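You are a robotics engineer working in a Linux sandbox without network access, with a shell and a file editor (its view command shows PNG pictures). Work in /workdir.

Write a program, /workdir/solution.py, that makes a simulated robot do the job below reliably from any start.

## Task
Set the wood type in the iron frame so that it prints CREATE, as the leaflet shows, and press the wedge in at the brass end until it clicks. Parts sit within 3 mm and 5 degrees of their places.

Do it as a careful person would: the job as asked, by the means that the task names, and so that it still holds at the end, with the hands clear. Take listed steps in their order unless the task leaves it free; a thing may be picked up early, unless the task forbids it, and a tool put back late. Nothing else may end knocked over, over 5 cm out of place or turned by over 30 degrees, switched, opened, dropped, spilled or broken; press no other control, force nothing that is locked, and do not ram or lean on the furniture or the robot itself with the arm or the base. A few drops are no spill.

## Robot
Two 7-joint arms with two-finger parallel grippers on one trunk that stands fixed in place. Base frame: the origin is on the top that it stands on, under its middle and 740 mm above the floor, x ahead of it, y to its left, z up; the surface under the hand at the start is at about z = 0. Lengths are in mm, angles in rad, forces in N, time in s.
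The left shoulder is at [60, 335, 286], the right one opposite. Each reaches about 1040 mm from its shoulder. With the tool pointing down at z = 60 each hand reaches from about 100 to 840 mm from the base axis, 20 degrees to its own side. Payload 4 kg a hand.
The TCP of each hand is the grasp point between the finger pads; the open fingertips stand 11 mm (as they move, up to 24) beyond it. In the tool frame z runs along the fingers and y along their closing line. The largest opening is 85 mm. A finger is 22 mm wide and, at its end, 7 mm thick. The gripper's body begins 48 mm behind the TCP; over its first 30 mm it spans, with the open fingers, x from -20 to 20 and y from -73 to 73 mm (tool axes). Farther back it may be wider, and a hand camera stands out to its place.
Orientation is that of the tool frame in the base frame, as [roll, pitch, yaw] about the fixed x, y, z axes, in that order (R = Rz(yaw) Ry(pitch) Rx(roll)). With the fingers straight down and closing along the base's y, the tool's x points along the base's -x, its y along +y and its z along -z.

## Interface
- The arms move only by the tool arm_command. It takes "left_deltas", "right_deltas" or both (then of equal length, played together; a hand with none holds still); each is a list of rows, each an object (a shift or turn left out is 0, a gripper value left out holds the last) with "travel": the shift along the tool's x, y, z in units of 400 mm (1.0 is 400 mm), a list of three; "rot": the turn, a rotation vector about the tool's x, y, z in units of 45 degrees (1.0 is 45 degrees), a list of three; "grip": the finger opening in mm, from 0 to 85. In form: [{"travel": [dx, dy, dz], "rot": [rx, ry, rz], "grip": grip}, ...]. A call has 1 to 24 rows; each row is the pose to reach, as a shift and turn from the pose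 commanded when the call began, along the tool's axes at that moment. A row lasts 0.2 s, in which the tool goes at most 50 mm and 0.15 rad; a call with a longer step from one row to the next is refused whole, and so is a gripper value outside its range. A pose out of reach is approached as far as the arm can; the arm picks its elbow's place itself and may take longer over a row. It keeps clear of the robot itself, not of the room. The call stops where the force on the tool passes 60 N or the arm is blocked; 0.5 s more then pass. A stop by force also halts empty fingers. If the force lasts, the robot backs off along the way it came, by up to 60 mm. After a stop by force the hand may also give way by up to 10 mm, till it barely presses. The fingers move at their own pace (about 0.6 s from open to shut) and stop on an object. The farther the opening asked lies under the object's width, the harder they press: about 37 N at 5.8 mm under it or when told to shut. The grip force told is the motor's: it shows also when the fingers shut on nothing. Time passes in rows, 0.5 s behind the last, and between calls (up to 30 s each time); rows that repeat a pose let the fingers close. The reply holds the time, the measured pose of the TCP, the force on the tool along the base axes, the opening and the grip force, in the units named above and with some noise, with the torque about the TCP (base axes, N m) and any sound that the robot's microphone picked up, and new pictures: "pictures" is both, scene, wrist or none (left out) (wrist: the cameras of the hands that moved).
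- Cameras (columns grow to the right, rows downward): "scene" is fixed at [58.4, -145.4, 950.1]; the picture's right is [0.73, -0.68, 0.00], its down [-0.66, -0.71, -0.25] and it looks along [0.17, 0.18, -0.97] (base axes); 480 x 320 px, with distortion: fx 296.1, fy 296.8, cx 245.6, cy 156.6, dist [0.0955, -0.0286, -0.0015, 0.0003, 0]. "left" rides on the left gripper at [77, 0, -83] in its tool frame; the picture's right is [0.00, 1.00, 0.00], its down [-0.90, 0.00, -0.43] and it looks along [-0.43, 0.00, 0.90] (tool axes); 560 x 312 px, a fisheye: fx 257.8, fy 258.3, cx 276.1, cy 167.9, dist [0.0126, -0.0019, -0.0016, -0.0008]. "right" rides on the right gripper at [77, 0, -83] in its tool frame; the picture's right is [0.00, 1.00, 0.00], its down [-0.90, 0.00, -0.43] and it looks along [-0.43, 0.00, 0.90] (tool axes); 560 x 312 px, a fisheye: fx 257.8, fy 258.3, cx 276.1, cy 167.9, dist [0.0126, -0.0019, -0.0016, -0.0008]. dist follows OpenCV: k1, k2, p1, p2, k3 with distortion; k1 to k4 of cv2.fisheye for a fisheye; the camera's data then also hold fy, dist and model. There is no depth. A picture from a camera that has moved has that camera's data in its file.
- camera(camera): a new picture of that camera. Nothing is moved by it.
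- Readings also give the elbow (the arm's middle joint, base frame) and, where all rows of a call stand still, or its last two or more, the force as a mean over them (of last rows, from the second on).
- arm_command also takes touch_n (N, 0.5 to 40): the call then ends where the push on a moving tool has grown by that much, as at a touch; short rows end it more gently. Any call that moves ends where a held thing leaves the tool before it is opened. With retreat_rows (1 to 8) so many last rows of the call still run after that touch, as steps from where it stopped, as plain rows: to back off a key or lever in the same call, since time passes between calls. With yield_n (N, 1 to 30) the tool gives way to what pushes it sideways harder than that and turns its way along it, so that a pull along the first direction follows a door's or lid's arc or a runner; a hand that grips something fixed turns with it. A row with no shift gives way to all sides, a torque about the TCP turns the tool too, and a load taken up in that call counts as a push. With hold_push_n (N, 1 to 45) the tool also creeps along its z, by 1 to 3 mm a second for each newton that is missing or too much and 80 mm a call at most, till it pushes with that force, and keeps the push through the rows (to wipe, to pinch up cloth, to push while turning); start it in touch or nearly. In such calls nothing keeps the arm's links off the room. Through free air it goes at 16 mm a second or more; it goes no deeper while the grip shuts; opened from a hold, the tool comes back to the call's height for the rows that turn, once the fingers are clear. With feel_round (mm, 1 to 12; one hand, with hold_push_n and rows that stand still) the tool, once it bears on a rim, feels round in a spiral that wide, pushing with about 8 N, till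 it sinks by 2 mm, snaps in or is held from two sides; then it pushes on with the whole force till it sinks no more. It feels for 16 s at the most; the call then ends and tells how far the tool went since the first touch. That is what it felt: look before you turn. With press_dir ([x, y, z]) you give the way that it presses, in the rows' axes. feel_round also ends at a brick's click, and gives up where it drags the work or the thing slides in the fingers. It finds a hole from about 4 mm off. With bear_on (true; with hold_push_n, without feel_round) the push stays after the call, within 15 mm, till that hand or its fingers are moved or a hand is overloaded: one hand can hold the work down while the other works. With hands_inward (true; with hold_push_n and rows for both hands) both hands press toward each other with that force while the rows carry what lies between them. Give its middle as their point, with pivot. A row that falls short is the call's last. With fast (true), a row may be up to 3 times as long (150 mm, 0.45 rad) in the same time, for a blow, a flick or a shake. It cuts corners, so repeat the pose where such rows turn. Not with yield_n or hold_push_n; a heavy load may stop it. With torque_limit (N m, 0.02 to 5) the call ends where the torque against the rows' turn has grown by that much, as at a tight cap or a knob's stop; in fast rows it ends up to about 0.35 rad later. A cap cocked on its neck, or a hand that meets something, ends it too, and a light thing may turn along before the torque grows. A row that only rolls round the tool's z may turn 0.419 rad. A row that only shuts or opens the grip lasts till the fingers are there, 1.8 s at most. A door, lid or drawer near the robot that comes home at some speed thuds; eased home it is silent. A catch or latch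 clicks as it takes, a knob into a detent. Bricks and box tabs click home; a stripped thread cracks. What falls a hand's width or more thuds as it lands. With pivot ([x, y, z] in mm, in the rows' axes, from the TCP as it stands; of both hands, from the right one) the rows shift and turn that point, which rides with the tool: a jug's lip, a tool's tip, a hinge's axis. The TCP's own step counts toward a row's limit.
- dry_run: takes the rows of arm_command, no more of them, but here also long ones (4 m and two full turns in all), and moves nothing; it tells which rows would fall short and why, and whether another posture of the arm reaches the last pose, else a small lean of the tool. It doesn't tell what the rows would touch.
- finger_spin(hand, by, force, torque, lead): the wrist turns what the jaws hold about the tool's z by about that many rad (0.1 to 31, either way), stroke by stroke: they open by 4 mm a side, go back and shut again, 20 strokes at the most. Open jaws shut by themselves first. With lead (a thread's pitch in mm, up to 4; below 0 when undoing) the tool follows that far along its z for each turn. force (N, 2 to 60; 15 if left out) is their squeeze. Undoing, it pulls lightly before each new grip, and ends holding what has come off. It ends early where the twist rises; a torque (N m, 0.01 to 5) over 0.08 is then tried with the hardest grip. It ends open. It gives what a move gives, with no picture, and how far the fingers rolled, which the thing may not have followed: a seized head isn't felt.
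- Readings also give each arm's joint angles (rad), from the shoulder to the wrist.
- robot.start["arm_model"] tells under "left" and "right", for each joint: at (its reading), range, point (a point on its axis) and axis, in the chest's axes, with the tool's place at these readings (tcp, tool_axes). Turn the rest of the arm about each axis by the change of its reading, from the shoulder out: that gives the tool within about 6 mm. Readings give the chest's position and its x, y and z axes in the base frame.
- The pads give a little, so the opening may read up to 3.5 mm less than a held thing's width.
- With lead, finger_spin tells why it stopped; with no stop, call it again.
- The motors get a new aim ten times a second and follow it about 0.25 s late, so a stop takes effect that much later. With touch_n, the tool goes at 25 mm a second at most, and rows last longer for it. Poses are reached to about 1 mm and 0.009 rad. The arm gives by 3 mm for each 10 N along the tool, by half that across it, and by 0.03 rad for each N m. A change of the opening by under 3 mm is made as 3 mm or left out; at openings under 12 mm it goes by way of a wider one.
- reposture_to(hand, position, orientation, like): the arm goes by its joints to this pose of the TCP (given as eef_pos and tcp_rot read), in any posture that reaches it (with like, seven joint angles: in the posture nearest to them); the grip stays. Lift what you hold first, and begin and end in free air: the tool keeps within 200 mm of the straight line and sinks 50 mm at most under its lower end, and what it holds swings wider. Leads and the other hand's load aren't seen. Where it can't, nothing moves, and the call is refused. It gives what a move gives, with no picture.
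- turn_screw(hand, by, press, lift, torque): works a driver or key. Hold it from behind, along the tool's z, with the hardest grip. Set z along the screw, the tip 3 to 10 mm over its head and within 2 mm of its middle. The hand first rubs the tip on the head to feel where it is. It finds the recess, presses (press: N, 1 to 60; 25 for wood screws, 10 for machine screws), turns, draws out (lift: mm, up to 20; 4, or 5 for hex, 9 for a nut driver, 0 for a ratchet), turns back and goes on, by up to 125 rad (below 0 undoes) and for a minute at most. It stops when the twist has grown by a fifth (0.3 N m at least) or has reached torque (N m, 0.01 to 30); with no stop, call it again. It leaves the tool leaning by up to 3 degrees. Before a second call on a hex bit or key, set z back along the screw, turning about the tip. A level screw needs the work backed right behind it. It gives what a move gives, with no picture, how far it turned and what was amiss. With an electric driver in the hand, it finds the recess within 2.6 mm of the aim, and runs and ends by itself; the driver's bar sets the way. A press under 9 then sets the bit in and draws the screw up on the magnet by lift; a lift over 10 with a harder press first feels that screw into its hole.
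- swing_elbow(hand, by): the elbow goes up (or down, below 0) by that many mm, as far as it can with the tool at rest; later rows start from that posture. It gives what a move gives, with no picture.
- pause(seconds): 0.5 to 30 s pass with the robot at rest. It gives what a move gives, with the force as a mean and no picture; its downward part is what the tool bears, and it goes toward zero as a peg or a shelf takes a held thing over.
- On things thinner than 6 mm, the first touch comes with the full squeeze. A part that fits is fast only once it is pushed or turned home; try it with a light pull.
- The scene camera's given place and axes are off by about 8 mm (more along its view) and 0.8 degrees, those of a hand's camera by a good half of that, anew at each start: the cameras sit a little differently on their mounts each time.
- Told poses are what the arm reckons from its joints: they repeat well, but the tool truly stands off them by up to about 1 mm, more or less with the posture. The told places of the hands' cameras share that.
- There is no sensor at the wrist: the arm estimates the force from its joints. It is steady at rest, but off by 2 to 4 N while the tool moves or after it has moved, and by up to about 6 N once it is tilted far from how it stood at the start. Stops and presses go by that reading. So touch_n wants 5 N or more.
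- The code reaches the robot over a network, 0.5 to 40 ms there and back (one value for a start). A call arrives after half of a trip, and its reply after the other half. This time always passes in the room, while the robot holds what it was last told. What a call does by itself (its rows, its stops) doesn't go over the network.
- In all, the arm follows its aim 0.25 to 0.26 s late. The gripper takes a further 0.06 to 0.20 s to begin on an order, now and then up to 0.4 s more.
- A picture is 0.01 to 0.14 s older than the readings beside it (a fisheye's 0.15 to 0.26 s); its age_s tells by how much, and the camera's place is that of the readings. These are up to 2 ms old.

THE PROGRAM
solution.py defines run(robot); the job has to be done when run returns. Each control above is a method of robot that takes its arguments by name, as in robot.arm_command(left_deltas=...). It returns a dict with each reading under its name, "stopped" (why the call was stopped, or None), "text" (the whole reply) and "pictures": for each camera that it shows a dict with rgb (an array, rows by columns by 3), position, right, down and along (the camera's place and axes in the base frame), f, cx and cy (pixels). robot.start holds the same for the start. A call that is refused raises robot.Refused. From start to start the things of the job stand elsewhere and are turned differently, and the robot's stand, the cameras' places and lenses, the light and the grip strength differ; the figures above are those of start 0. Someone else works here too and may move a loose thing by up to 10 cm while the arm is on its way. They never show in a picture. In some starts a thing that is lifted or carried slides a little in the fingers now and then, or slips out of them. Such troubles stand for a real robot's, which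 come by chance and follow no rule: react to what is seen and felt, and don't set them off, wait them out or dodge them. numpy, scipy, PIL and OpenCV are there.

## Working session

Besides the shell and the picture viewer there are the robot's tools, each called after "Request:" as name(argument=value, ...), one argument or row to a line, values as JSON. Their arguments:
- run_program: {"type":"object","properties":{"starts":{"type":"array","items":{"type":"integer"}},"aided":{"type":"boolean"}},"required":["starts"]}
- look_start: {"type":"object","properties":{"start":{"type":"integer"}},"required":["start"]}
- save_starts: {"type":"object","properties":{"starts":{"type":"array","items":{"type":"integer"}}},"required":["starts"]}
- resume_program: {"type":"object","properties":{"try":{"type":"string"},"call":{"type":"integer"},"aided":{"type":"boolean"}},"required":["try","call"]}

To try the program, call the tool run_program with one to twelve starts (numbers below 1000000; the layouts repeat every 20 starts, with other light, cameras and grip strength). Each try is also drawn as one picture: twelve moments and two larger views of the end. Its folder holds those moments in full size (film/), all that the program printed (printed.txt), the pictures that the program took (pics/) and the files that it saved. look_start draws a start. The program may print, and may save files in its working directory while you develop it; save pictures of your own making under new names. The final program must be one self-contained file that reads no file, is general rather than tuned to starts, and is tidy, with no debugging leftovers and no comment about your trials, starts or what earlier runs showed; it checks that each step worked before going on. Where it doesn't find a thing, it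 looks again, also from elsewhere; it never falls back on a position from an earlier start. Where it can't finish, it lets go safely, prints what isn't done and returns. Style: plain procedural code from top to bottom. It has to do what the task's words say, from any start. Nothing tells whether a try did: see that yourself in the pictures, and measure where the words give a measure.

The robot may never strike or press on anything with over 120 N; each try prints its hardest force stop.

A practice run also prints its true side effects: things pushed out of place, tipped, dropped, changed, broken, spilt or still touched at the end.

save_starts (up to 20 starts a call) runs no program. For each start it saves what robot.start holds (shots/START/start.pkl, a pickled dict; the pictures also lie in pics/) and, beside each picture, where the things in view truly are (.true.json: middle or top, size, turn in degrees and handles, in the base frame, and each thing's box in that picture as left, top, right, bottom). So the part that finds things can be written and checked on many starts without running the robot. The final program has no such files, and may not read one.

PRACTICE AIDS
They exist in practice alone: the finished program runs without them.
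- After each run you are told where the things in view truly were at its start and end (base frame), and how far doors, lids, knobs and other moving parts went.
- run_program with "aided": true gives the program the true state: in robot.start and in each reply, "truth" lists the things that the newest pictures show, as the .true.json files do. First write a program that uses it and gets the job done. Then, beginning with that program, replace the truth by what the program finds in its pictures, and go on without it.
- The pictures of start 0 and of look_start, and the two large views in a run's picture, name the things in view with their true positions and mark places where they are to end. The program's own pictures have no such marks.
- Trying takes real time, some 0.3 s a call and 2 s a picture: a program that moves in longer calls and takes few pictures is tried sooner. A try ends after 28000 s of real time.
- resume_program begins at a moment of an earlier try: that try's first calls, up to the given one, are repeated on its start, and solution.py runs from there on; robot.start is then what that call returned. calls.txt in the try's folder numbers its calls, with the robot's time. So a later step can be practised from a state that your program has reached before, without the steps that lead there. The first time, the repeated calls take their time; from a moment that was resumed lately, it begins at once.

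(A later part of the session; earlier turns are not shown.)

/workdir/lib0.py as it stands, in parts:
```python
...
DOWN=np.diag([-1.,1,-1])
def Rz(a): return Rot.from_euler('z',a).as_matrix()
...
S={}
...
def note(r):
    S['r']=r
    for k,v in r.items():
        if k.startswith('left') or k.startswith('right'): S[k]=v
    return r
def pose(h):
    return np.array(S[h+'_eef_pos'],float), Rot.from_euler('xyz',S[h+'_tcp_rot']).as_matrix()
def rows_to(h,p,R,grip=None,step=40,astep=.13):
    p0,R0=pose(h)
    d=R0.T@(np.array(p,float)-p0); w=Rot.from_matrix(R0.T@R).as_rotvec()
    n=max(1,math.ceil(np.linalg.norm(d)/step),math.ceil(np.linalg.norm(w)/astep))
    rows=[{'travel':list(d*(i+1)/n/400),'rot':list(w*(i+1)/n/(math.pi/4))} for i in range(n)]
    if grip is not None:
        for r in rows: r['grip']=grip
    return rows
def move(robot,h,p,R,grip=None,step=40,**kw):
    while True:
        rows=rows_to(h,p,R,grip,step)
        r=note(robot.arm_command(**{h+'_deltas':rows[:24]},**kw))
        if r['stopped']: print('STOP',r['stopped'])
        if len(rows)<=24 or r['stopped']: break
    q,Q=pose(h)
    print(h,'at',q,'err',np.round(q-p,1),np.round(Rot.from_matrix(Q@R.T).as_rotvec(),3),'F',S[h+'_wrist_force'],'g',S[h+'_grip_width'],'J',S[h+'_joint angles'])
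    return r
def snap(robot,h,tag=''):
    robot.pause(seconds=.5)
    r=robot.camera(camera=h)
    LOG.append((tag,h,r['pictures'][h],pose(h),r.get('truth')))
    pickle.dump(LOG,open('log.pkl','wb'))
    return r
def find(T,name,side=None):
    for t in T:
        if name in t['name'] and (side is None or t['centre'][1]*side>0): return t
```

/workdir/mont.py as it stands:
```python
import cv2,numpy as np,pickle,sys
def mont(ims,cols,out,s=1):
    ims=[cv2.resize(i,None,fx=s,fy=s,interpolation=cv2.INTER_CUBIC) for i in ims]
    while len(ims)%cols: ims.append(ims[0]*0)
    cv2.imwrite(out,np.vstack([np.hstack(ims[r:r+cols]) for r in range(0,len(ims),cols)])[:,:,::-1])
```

View /workdir/tmp/a.png

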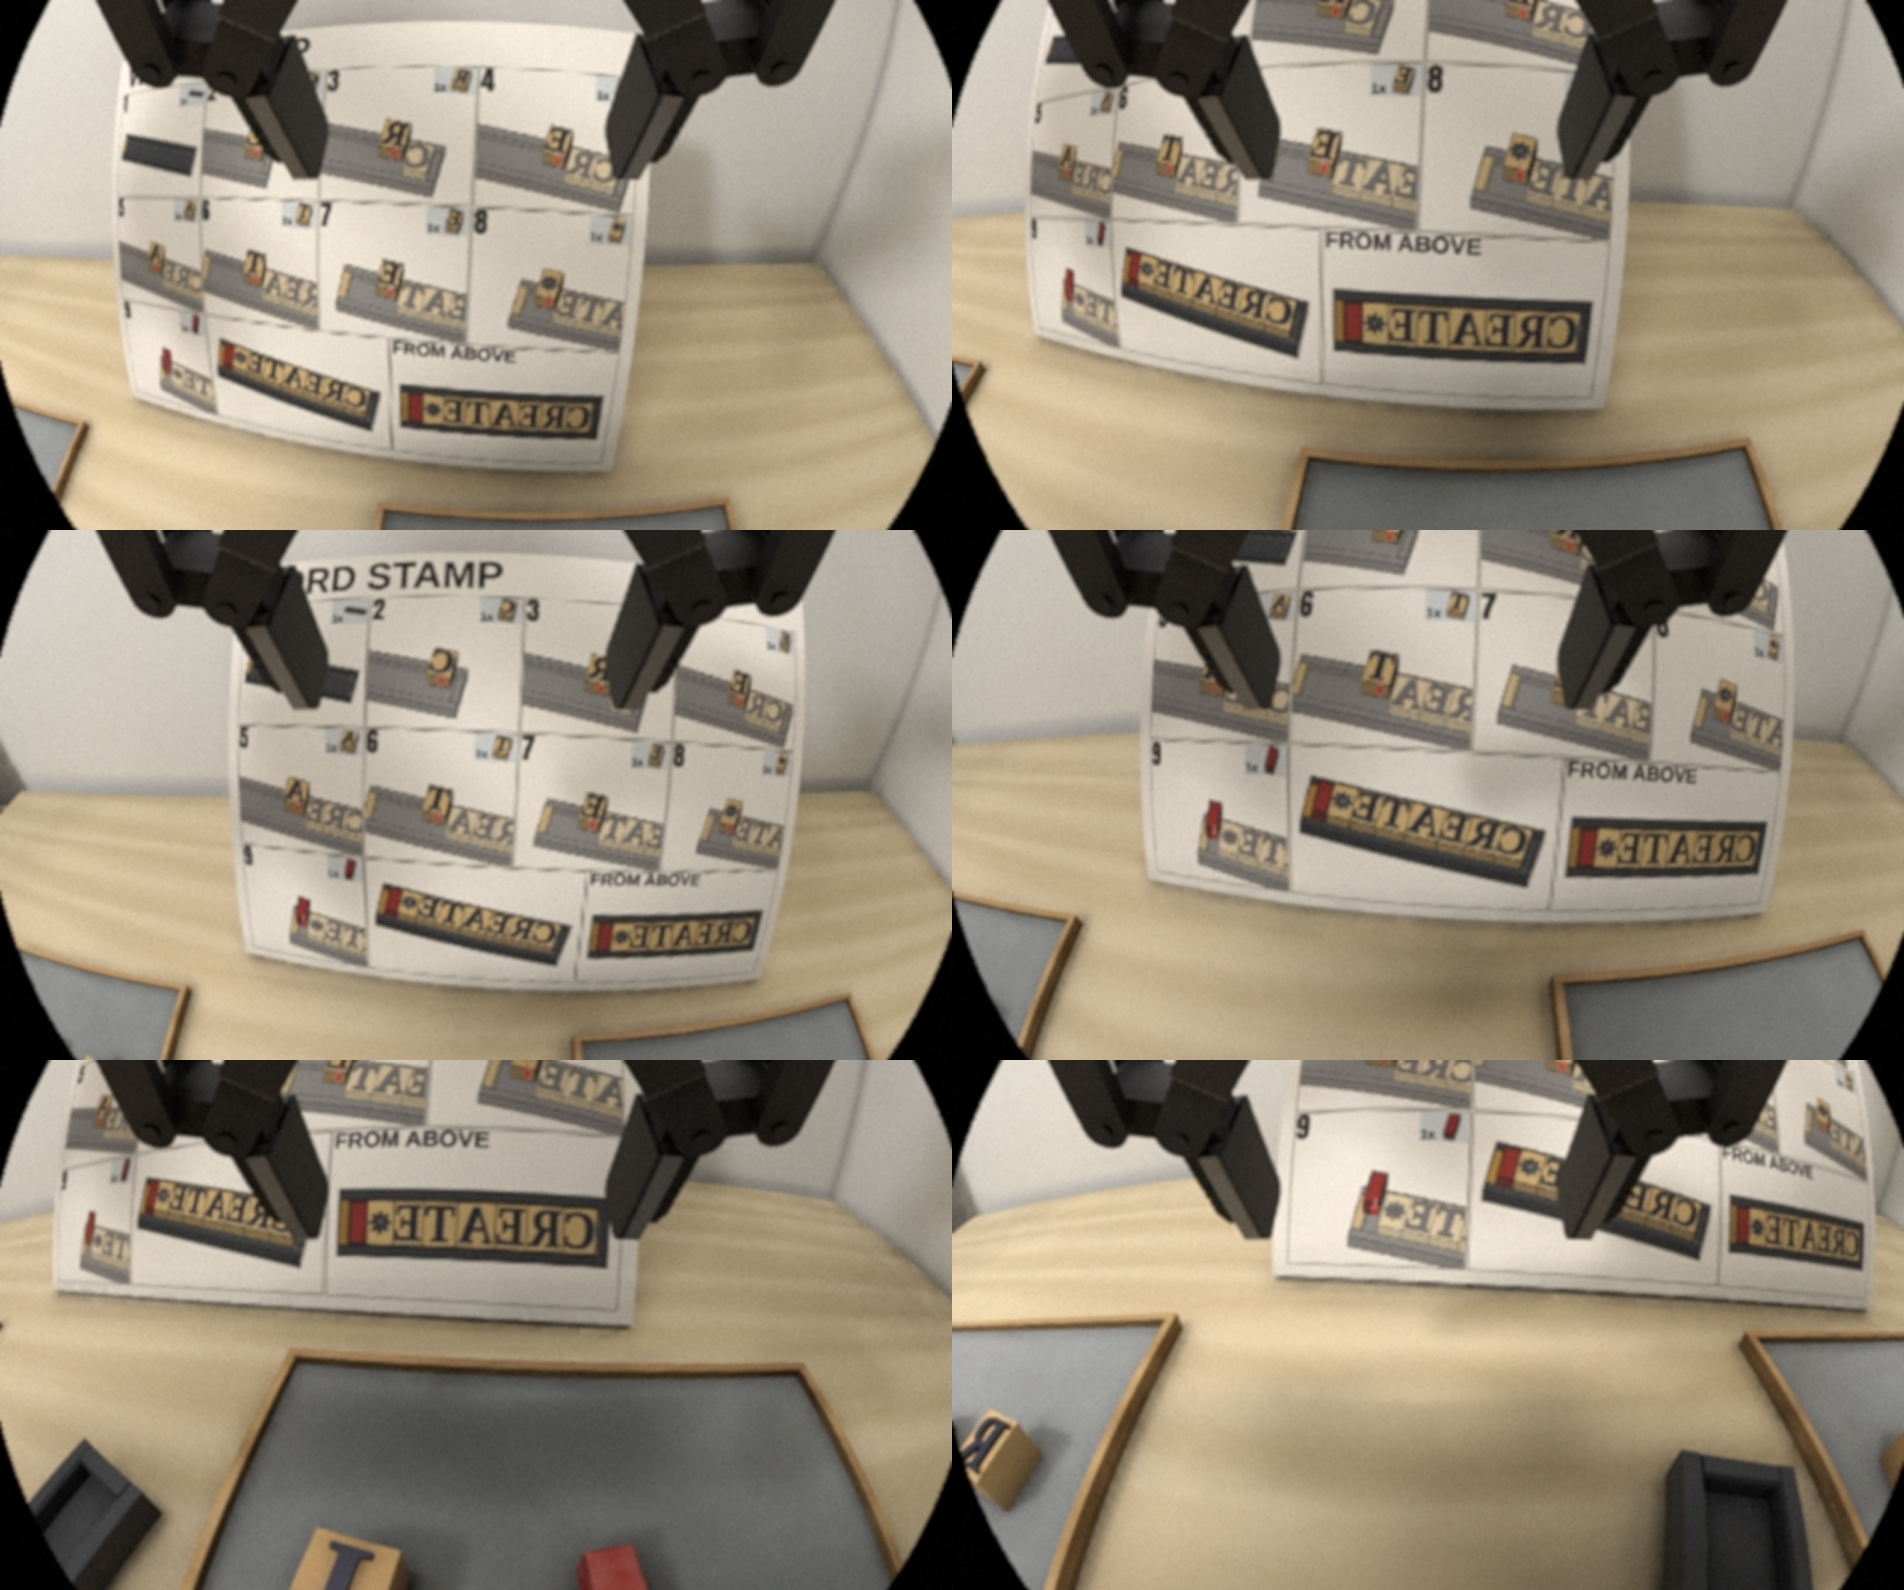

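View /workdir/tmp/b.png

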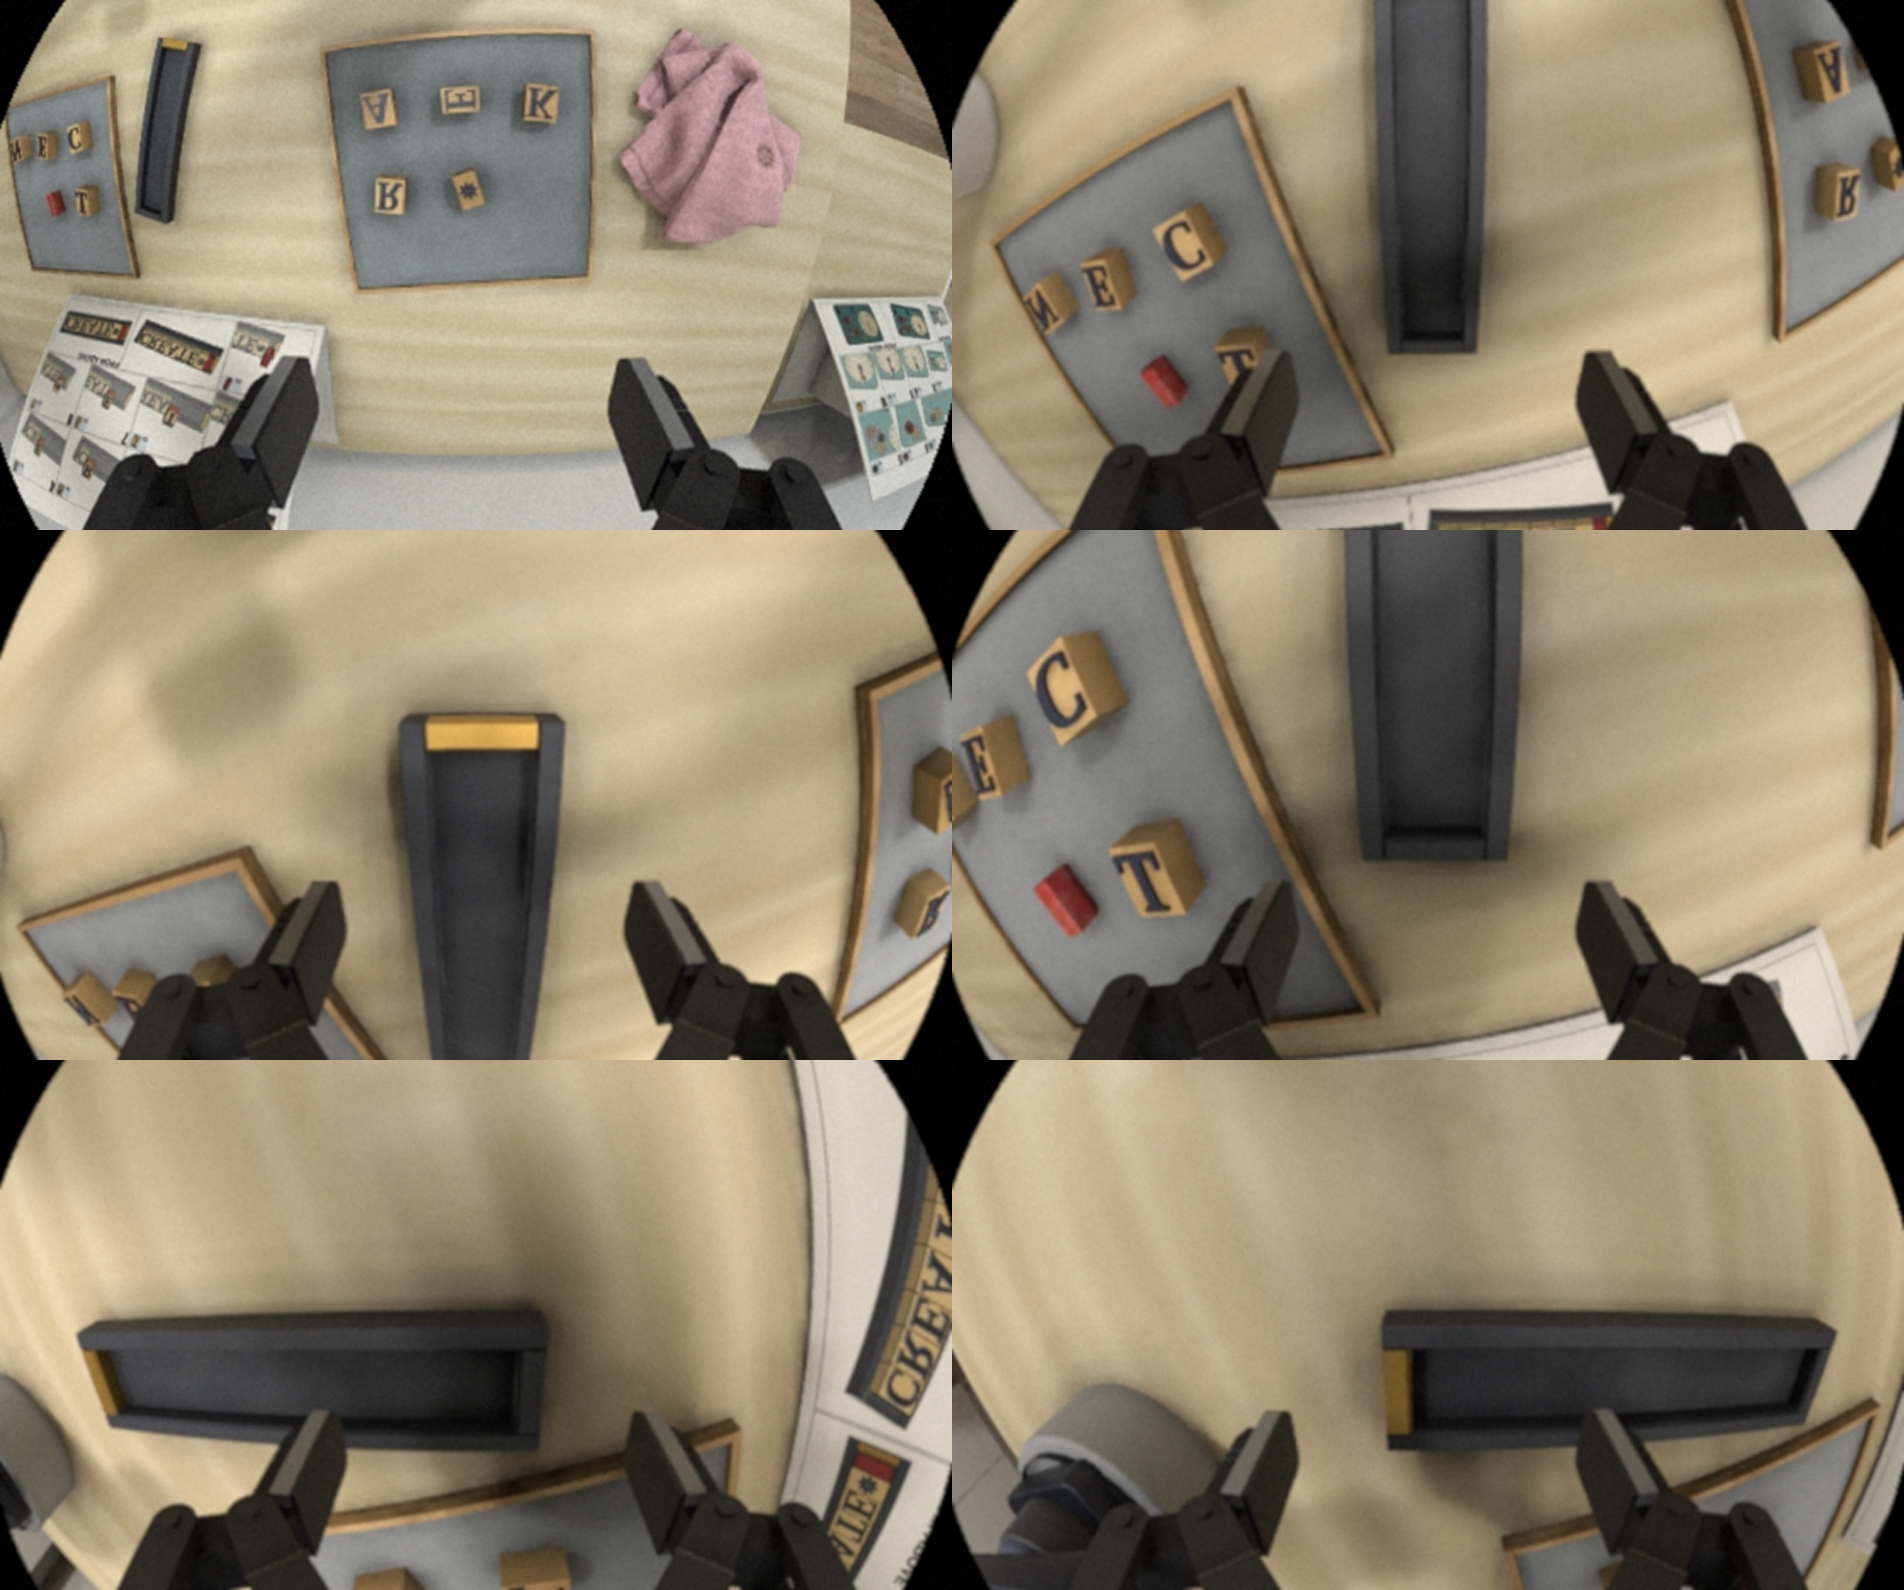

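View /workdir/tmp/c.png

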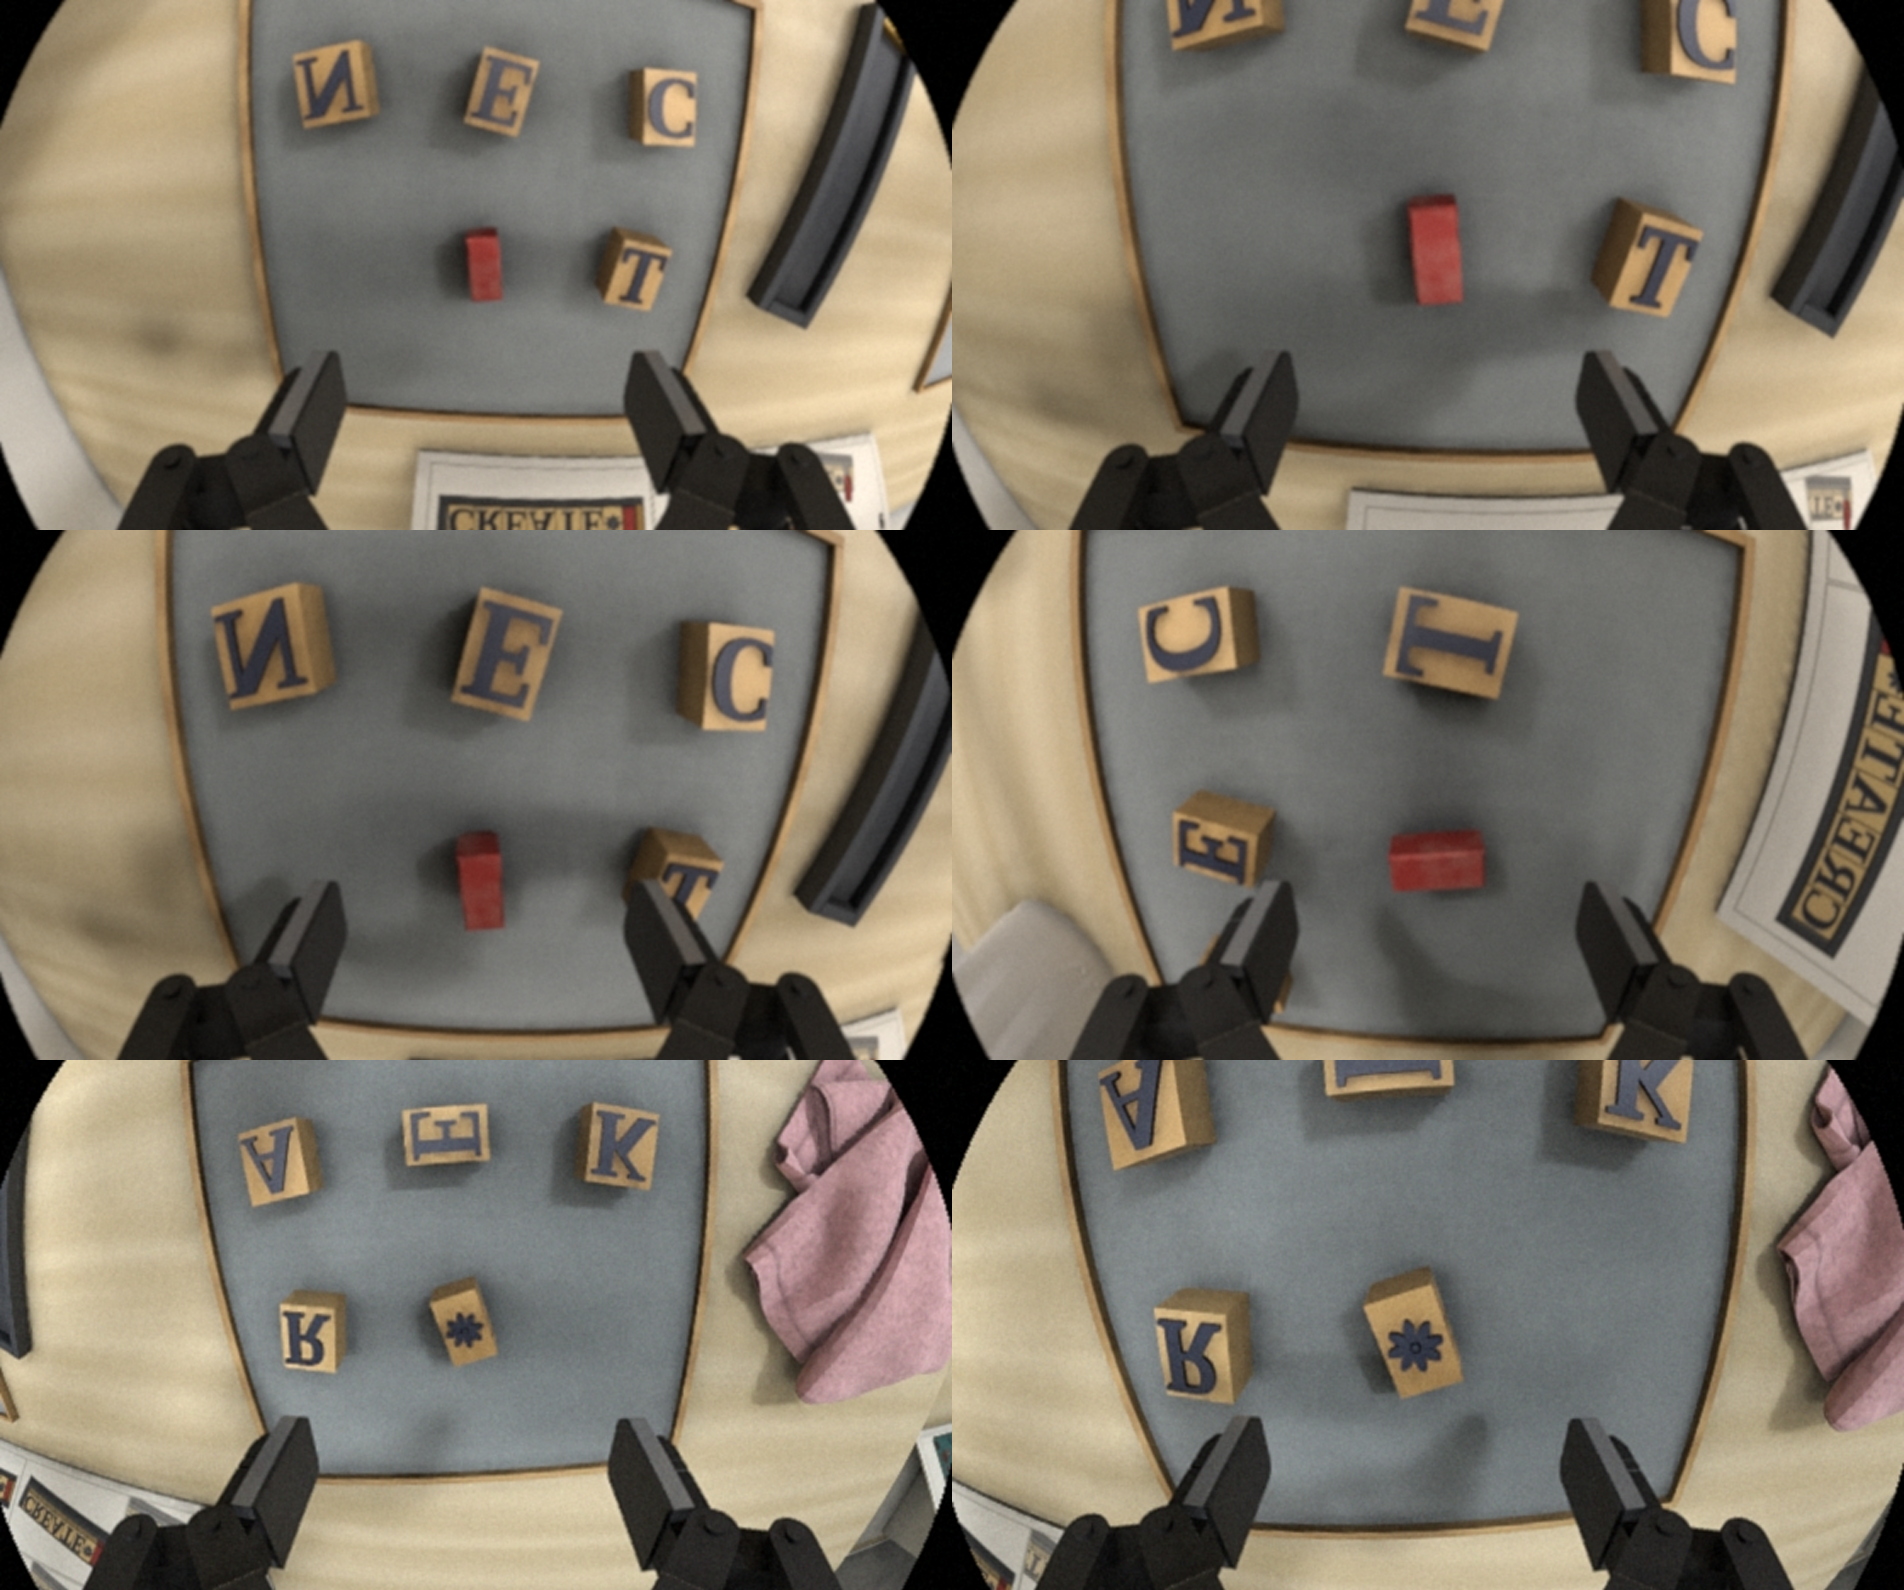

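```bash
cd /workdir; cat > vis.py <<'EOF'
import numpy as np, cv2, math
def proj(c,P):
    Q=(np.asarray(P,float)-c['position'])@np.array([c['right'],c['down'],c['along']]).T
    x,y,z=Q[...,0],Q[...,1],Q[...,2]; k=c['dist']
    if c['model']=='fisheye':
        r=np.hypot(x,y)+1e-9; t=np.arctan2(r,z); t2=t*t
        s=t*(1+t2*(k[0]+t2*(k[1]+t2*(k[2]+t2*k[3]))))/r
        u,v=x*s,y*s
    else:
        x=x/z;y=y/z;r2=x*x+y*y; s=1+r2*(k[0]+r2*(k[1]+r2*k[4]))
        u=x*s+2*k[2]*x*y+k[3]*(r2+2*x*x); v=y*s+k[2]*(r2+2*y*y)+2*k[3]*x*y
    return np.stack([c['cx']+c['f']*u,c['cy']+c['fy']*v],-1)
def rect(c,ctr,yaw,z,w,h,s):
    xs=(np.arange(int(w*s))+.5)/s-w/2; ys=-((np.arange(int(h*s))+.5)/s-h/2)
    X,Y=np.meshgrid(xs,ys); ca,sa=math.cos(yaw),math.sin(yaw)
    P=np.stack([ctr[0]+ca*X-sa*Y,ctr[1]+sa*X+ca*Y,np.full_like(X,z)],-1)
    uv=proj(c,P).astype(np.float32)
    return cv2.remap(c['rgb'],uv[...,0],uv[...,1],cv2.INTER_CUBIC)
EOF
python3 -c "
from mont import *
from vis import *
L=pickle.load(open('runs/003_start0/log.pkl','rb'))
ims=[]
for l in L:
  if l[0]=='frame':
    im=rect(l[2],(239,-23),math.radians(-20),18,220,64,8)
    im=(255*(im/255.)**.5).astype(np.uint8)
    for x in range(-110,110,10): cv2.line(im,((x+110)*8,0),((x+110)*8,12),(255,0,0),1)
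    for y in range(-30,31,5): cv2.line(im,(0,(y+32)*8),(12,(y+32)*8),(255,0,0),1)
    ims.append(im)
mont(ims[1:],1,'tmp/a.png')
print(L[9][4])
"
```

```text
[{'name': 'iron type frame', 'centre': [239.0, -23.0, 9.0], 'size': [198.0, 50.0, 18.0], 'yaw': -20.0, 'tilt': 0, 'foot_top_z': [0.0, 18.0]}, {'name': 'letter c block', 'centre': [223.0, -156.0, 17.0], 'size': [24.0, 32.0, 23.0], 'yaw': -87.0, 'tilt': 0, 'foot_top_z': [6.0, 29.0]}, {'name': 'letter r block', 'centre': [320.0, 230.0, 17.0], 'size': [26.0, 32.0, 23.0], 'yaw': -96.0, 'tilt': 0, 'foot_top_z': [6.0, 29.0]}, {'name': 'letter e block', 'centre': [233.0, 295.0, 17.0], 'size': [22.0, 32.0, 23.0], 'yaw': 4.0, 'tilt': 0, 'foot_top_z': [6.0, 29.0]}, {'name': 'letter a block', 'centre': [240.0, 223.0, 17.0], 'size': [27.0, 32.0, 23.0], 'yaw': -82.0, 'tilt': 0, 'foot_top_z': [6.0, 29.0]}, {'name': 'letter t block', 'centre': [301.0, -163.0, 17.0], 'size': [24.0, 32.0, 23.0], 'yaw': 79.0, 'tilt': 0, 'foot_top_z': [6.0, 29.0]}, {'name': 'letter e block', 'centre': [221.0, -228.0, 17.0], 'size': [22.0, 32.0, 23.0], 'yaw': -105.0, 'tilt': 0, 'foot_top_z': [6.0, 29.0]}, {'name': 'flower block', 'centre': [315.0, 302.0, 17.0], 'size': [20.0, 32.0, 23.0], 'yaw': -71.0, 'tilt': 0, 'foot_top_z': [6.0, 29.0]}, {'name': 'red wedge', 'centre': [299.0, -235.0, 16.0], 'size': [14.0, 31.0, 21.0], 'yaw': -85.0, 'tilt': 0, 'foot_top_z': [6.0, 27.0]}, {'name': 'wedge tray', 'centre': [279.0, -229.0, 6.0], 'size': [250.0, 250.0, 11.0], 'yaw': -93.0, 'tilt': 0, 'foot_top_z': [0.0, 11.0]}, {'name': 'letter n block', 'centre': [215.0, -298.0, 17.0], 'size': [29.0, 32.0, 23.0], 'yaw': -84.0, 'tilt': 0, 'foot_top_z': [6.0, 29.0]}, {'name': 'letter tray', 'centre': [295.0, 299.0, 6.0], 'size': [250.0, 250.0, 11.0], 'yaw': -86.0, 'tilt':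 0, 'foot_top_z': [0.0, 11.0]}, {'name': 'letter k block', 'centre': [234.0, 365.0, 17.0], 'size': [28.0, 32.0, 23.0], 'yaw': -93.0, 'tilt': 0, 'foot_top_z': [6.0, 29.0]}, {'name': 'word stamp leaflet', 'centre': [549.0, -75.0, 133.0], 'size': [420.0, 193.0, 265.0], 'yaw': -95.0, 'tilt': 0, 'foot_top_z': [0.0, 265.0]}, {'name': 'pink t-shirt', 'centre': [265.0, 557.0, 22.0], 'corners': [[149.0, 501.0, 5.0], [282.0, 446.0, 15.0], [360.0, 561.0, 17.0], [234.0, 663.0, 10.0]], 'top_z': 65.0, 'own_corners': [[288.0, 507.0, 3.0], [259.0, 561.0, 2.0], [327.0, 590.0, 1.0], [150.0, 513.0, 2.0]], 'lies_open': 0.22, 'neck': [230.0, 602.0, 2.0]}]
```

View /workdir/tmp/a.png

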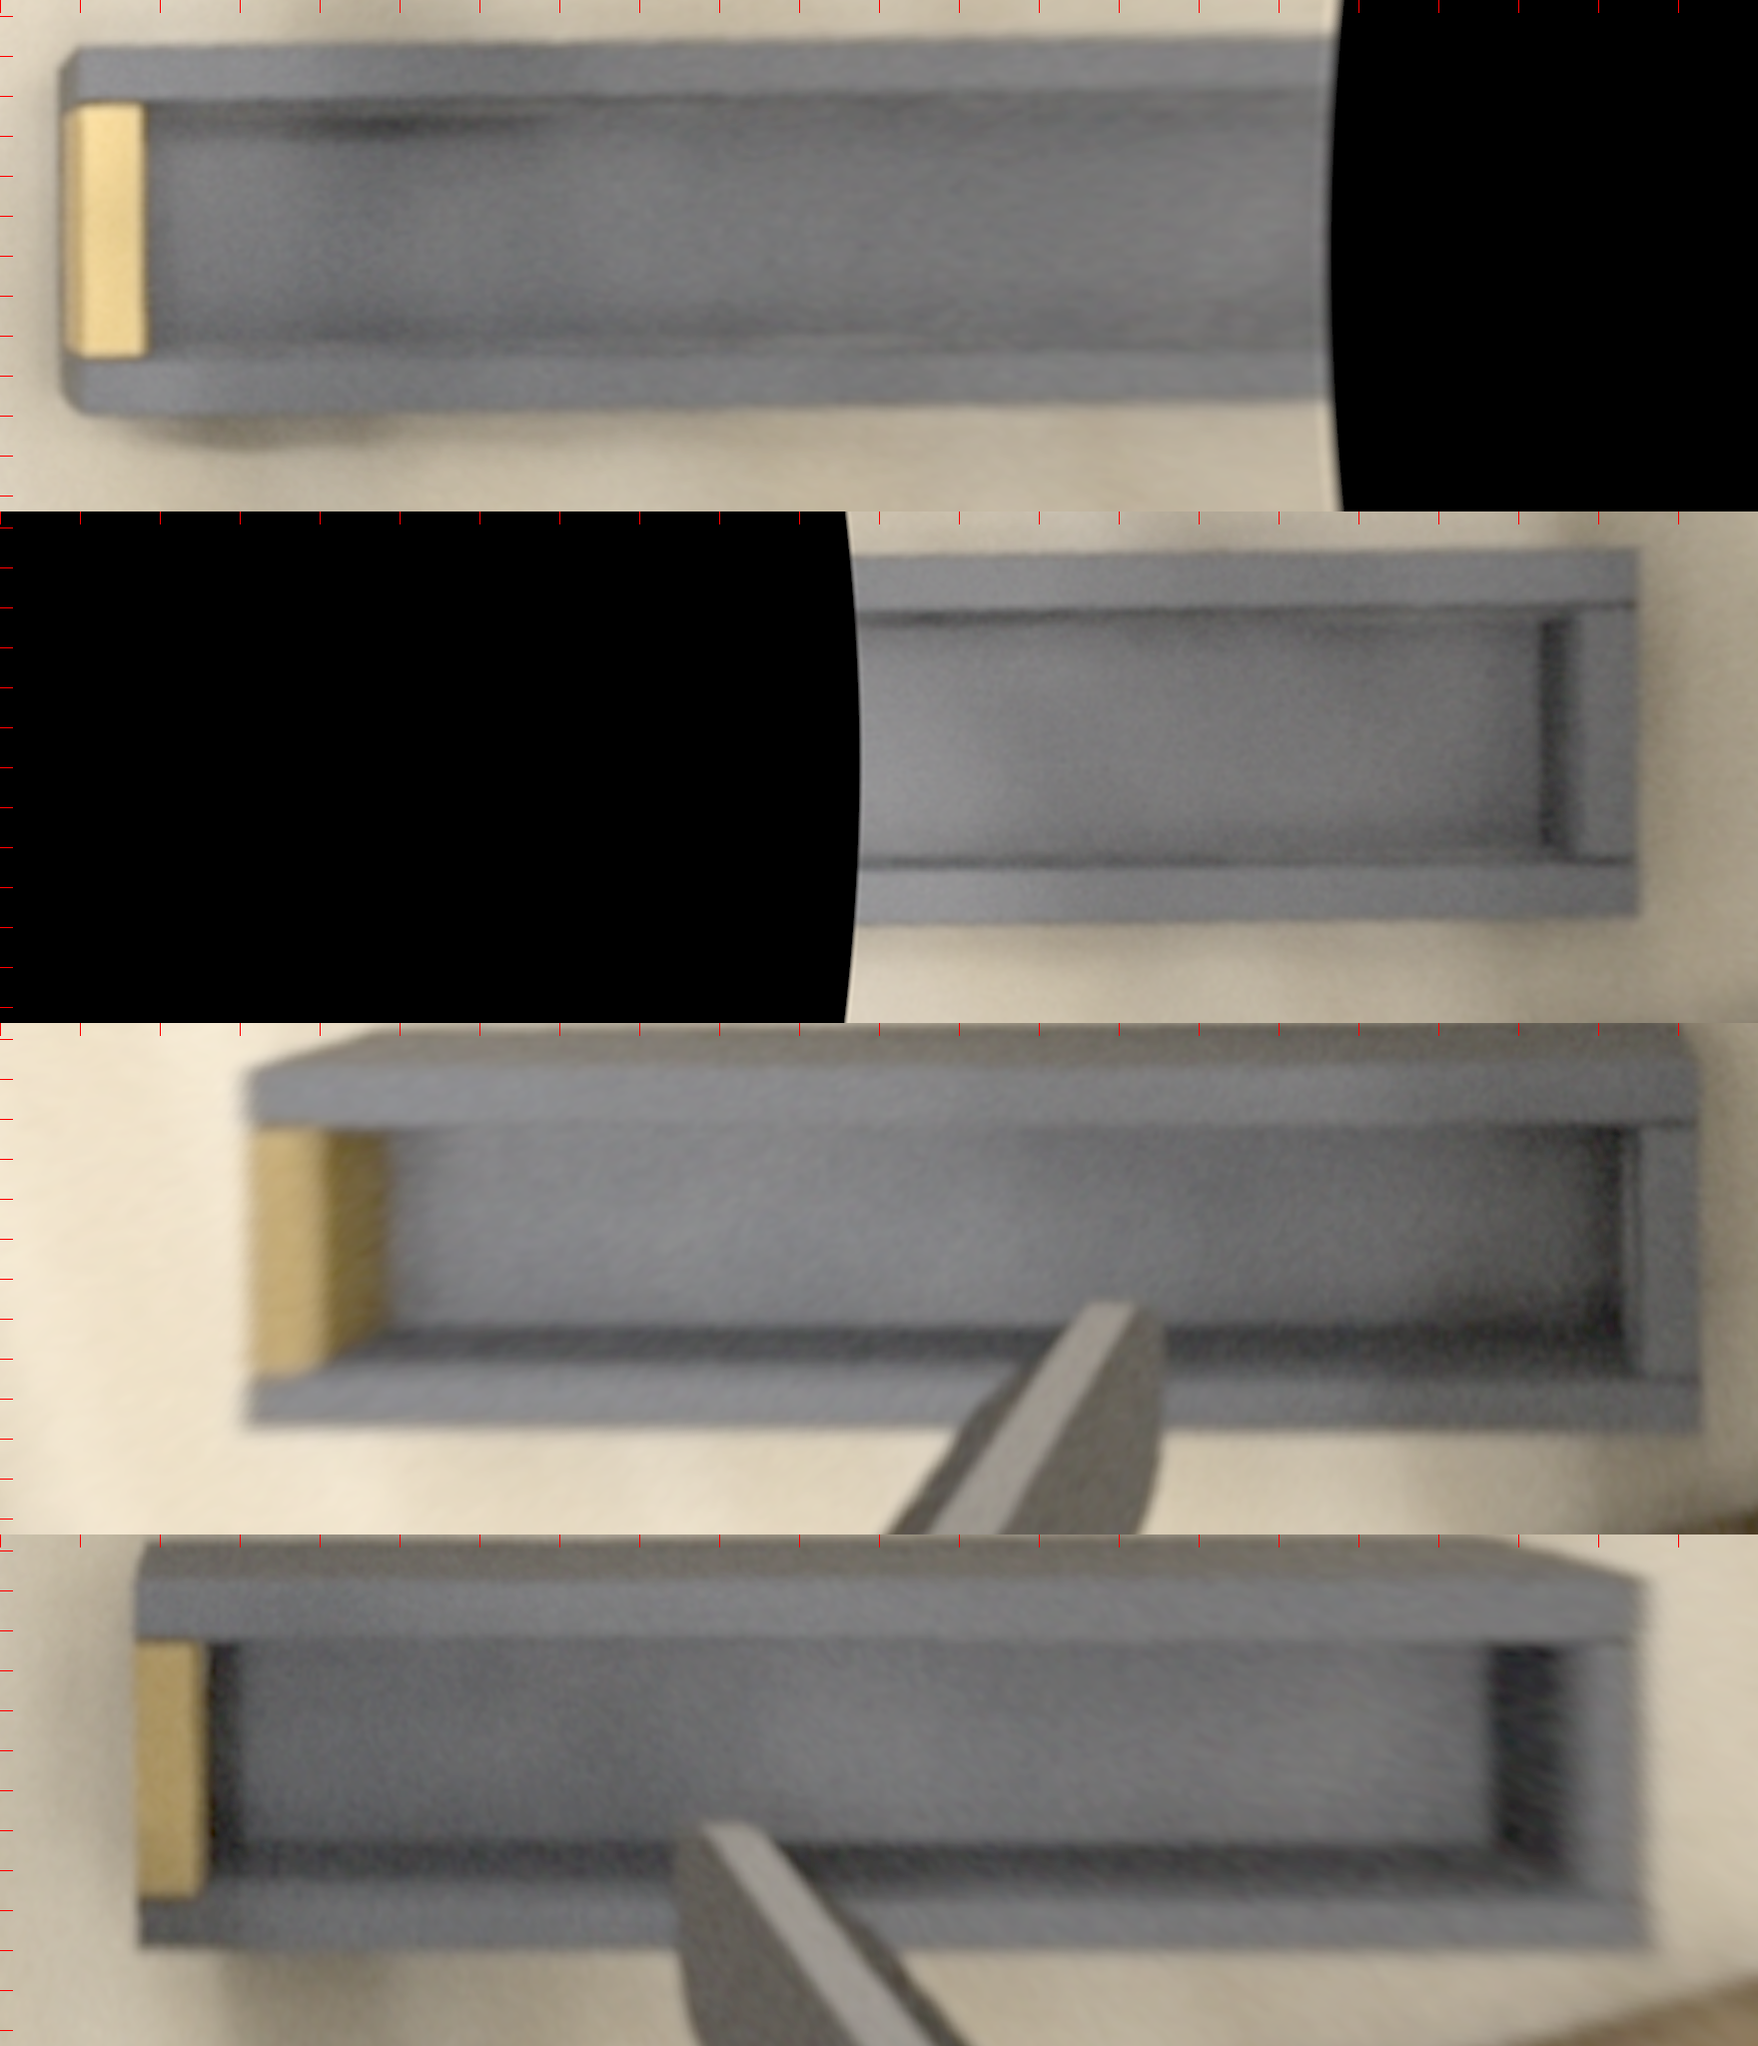

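```bash
cd /workdir; sed -i "s/,'J',S\[h+'_joint angles'\])/,'J7',S[h+'_joint angles'][6])/" lib0.py; cat lib0.py > solution.py; cat >> solution.py <<'EOF'
def fine(robot,h,p,R,n=2):
    for i in range(n): move(robot,h,p,R)
def grip(robot,h,g):
    r=note(robot.arm_command(**{h+'_deltas':[{'grip':g}]})); print('grip',g,S[h+'_grip_width'],S[h+'_grasp_force'],r['stopped'])
def run(robot):
    note(robot.start)
    T=robot.start['truth']
    move(robot,'left',[300,330,330],DOWN)
    h='right'
    move(robot,h,[300,-200,300],DOWN)
    f=find(T,'frame'); c=np.array(f['centre']); a=math.radians(f['yaw']); u=np.array([math.cos(a),math.sin(a),0]); c[2]=0
    R=Rz(a)@DOWN
    for g in (32,0):
        move(robot,h,[300,80,40],R,grip=g); fine(robot,h,[300,80,32],R,4)
        r=move(robot,h,[300,80,15],R,step=1,touch_n=6); print(r['text'][:300])
        move(robot,h,[300,80,60],R)
    snap(robot,h,'closed')
    move(robot,h,c+[0,0,60],R); fine(robot,h,c+[0,0,36],R)
    move(robot,h,c+[0,0,20],R,step=1,touch_n=6)
    move(robot,h,c+[0,0,70],R)
    b=find(T,'letter c'); p=np.array(b['centre']); p[2]=0; Rb=Rz(math.radians(b['yaw']))@DOWN
    move(robot,h,p+[0,0,80],Rb,grip=48); snap(robot,h,'pre'); 
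    fine(robot,h,p+[0,0,44],Rb); snap(robot,h,'pre')
    grip(robot,h,20); snap(robot,h,'held')
    move(robot,h,p+[0,0,75],Rb); r=snap(robot,h,'held'); print(find(r['truth'],'letter c'))
    q=c+u*74
    move(robot,h,q+[0,0,75],R); fine(robot,h,q+[0,0,60],R); r=snap(robot,h,'held'); print(find(r['truth'],'letter c'))
    r=move(robot,h,q+[0,0,38],R,step=2,touch_n=6); r=snap(robot,h,'held'); print(find(r['truth'],'letter c'))
    z=pose(h)[0][2]+1
    for s in range(74,86,2):
        move(robot,h,c+u*s+[0,0,z],R); r=robot.camera(camera=h); print(s,find(r['truth'],'letter c')['centre'],find(r['truth'],'frame')['centre'])
    snap(robot,h,'held')
    grip(robot,h,45); move(robot,h,c+u*84+[0,0,80],R); snap(robot,h,'after')
    print(robot.dry_run(right_deltas=rows_to(h,[200,-330,50],R,step=200,astep=1)))
    print(robot.dry_run(right_deltas=rows_to(h,[300,-100,50],Rz(3)@R,step=200,astep=1)))
    b=find(T,'red wedge'); p=np.array(b['centre']); p[2]=0; Rb=Rz(math.radians(b['yaw']))@DOWN
    move(robot,h,p+[0,0,80],Rb,grip=48); fine(robot,h,p+[0,0,44],Rb); snap(robot,h,'pre')
    grip(robot,h,20);move(robot,h,p+[0,0,75],Rb); r=snap(robot,h,'held')
EOF
```

```text
(no output)
```

Request:
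run_program(
  starts=[0],
  aided=true,
)

```text
start 0: the program ran to its end; ended at 63 s after 73 calls; force stops 0; side effects: type wedge is still touched; picture: runs/004_start0/film.png
truly, at the start (base frame, mm): iron type frame middle [239.0, -23.0, 9.0], turned -20.0 degrees; letter c block middle [223.0, -156.0, 17.0], turned -87.0 degrees; letter r block middle [320.0, 230.0, 17.0], turned -96.0 degrees; letter e block middle [233.0, 295.0, 17.0], turned 4.0 degrees; letter a block middle [240.0, 223.0, 17.0], turned -82.0 degrees; letter t block middle [301.0, -163.0, 17.0], turned 79.0 degrees; letter e block middle [221.0, -228.0, 17.0], turned -105.0 degrees; flower block middle [315.0, 302.0, 17.0], turned -71.0 degrees; red wedge middle [299.0, -235.0, 16.0], turned -85.0 degrees; word stamp leaflet middle [549.0, -75.0, 133.0], turned -95.0 degrees; wedge tray middle [279.0, -229.0, 6.0], turned -93.0 degrees; letter n block middle [215.0, -298.0, 17.0], turned -84.0 degrees; letter tray middle [295.0, 299.0, 6.0], turned -86.0 degrees; letter k block middle [234.0, 365.0, 17.0], turned -93.0 degrees
truly, at the end (base frame, mm): iron type frame middle [241.0, -25.0, 9.0], turned -20.0 degrees; letter c block middle [242.0, -87.0, 12.0], turned 97.0 degrees; letter r block middle [320.0, 230.0, 17.0], turned -96.0 degrees; letter e block middle [233.0, 295.0, 17.0], turned 4.0 degrees; letter a block middle [240.0, 223.0, 17.0], turned -82.0 degrees; letter t block middle [301.0, -163.0, 17.0], turned 79.0 degrees; letter e block middle [221.0, -228.0, 17.0], turned -105.0 degrees; flower block middle [315.0, 302.0, 17.0], turned -71.0 degrees; red wedge middle [298.0, -235.0, 46.0], turned -86.0 degrees; wedge tray middle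 [279.0, -229.0, 6.0], turned -93.0 degrees; letter n block middle [215.0, -298.0, 17.0], turned -84.0 degrees; word stamp leaflet middle [549.0, -75.0, 133.0], turned -95.0 degrees; letter k block middle [234.0, 365.0, 17.0], turned -93.0 degrees; letter tray middle [295.0, 299.0, 6.0], turned -86.0 degrees; pink t-shirt middle [265.0, 557.0, 22.0], its own corners (two of the hem, then the upper outer ends) [[288.0, 507.0, 3.0], [259.0, 561.0, 2.0], [327.0, 590.0, 1.0], [150.0, 513.0, 2.0]], the middle of its top edge [230.0, 602.0, 2.0], 22% lying open
 [0.0, 24.0]}, {'name': 'letter r block', 'centre': [320.0, 230.0, 17.0], 'size': [26.0, 32.0, 23.0], 'yaw': -96.0, 'tilt': 0, 'foot_top_z': [6.0, 29.0]}, {'name': 'letter e block', 'centre': [233.0, 295.0, 17.0], 'size': [22.0, 32.0, 23.0], 'yaw': 4.0, 'tilt': 0, 'foot_top_z': [6.0, 29.0]}, {'name': 'letter a block', 'centre': [240.0, 223.0, 17.0], 'size': [27.0, 32.0, 23.0], 'yaw': -82.0, 'tilt': 0, 'foot_top_z': [6.0, 29.0]}, {'name': 'letter t block', 'centre': [301.0, -163.0, 17.0], 'size': [24.0, 32.0, 23.0], 'yaw': 79.0, 'tilt': 0, 'foot_top_z': [6.0, 29.0]}, {'name': 'letter e block', 'centre': [221.0, -228.0, 17.0], 'size': [22.0, 32.0, 23.0], 'yaw': -105.0, 'tilt': 0, 'foot_top_z': [6.0, 29.0]}, {'name': 'flower block', 'centre': [315.0, 302.0, 17.0], 'size': [20.0, 32.0, 23.0], 'yaw': -71.0, 'tilt': 0, 'foot_top_z': [6.0, 29.0]}, {'name': 'red wedge', 'centre': [299.0, -235.0, 16.0], 'size': [14.0, 31.0, 21.0], 'yaw': -85.0, 'tilt': 0, 'foot_top_z': [6.0, 27.0]}, {'name': 'wedge tray', 'centre': [279.0, -229.0, 6.0], 'size': [250.0, 250.0, 11.0], 'yaw': -93.0, 'tilt': 0, 'foot_top_z': [0.0, 11.0]}, {'name': 'word stamp leaflet', 'centre': [549.0, -75.0, 133.0], 'size': [420.0, 193.0, 265.0], 'yaw': -95.0, 'tilt':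 0, 'foot_top_z': [0.0, 265.0]}, {'name': 'letter n block', 'centre': [215.0, -298.0, 17.0], 'size': [29.0, 32.0, 23.0], 'yaw': -84.0, 'tilt': 0, 'foot_top_z': [6.0, 29.0]}, {'name': 'letter k block', 'centre': [234.0, 365.0, 17.0], 'size': [28.0, 32.0, 23.0], 'yaw': -93.0, 'tilt': 0, 'foot_top_z': [6.0, 29.0]}, {'name': 'letter tray', 'centre': [295.0, 299.0, 6.0], 'size': [250.0, 250.0, 11.0], 'yaw': -86.0, 'tilt': 0, 'foot_top_z': [0.0, 11.0]}, {'name': 'pink t-shirt', 'centre': [265.0, 557.0, 22.0], 'corners': [[149.0, 501.0, 5.0], [282.0, 446.0, 15.0], [360.0, 561.0, 17.0], [234.0, 663.0, 10.0]], 'top_z': 65.0, 'own_corners': [[288.0, 507.0, 3.0], [259.0, 561.0, 2.0], [327.0, 590.0, 1.0], [150.0, 513.0, 2.0]], 'lies_open': 0.22, 'neck': [230.0, 602.0, 2.0]}], 'pictures': {}}
right at [ 298.5 -234.8   79.5] err [-0.5  0.2 -0.5] [ 0.005  0.002 -0.002] F [-2.4, -0.6, 0.2] g 47.6 J7 0.988
right at [ 299.5 -234.8   43.5] err [ 0.5  0.2 -0.5] [-0.     0.004  0.002] F [-1.0, 0.9, 1.3] g 47.6 J7 0.895
right at [ 299.5 -234.7   44.9] err [0.5 0.3 0.9] [-0.001 -0.001  0.002] F [-1.6, -0.3, 1.1] g 47.6 J7 0.895
grip 20 30.8 37.2 None
right at [ 299.  -235.3   74.6] err [ 0.  -0.3 -0.4] [-0.002 -0.004 -0.005] F [-0.4, 0.2, 0.6] g 30.8 J7 0.944
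```

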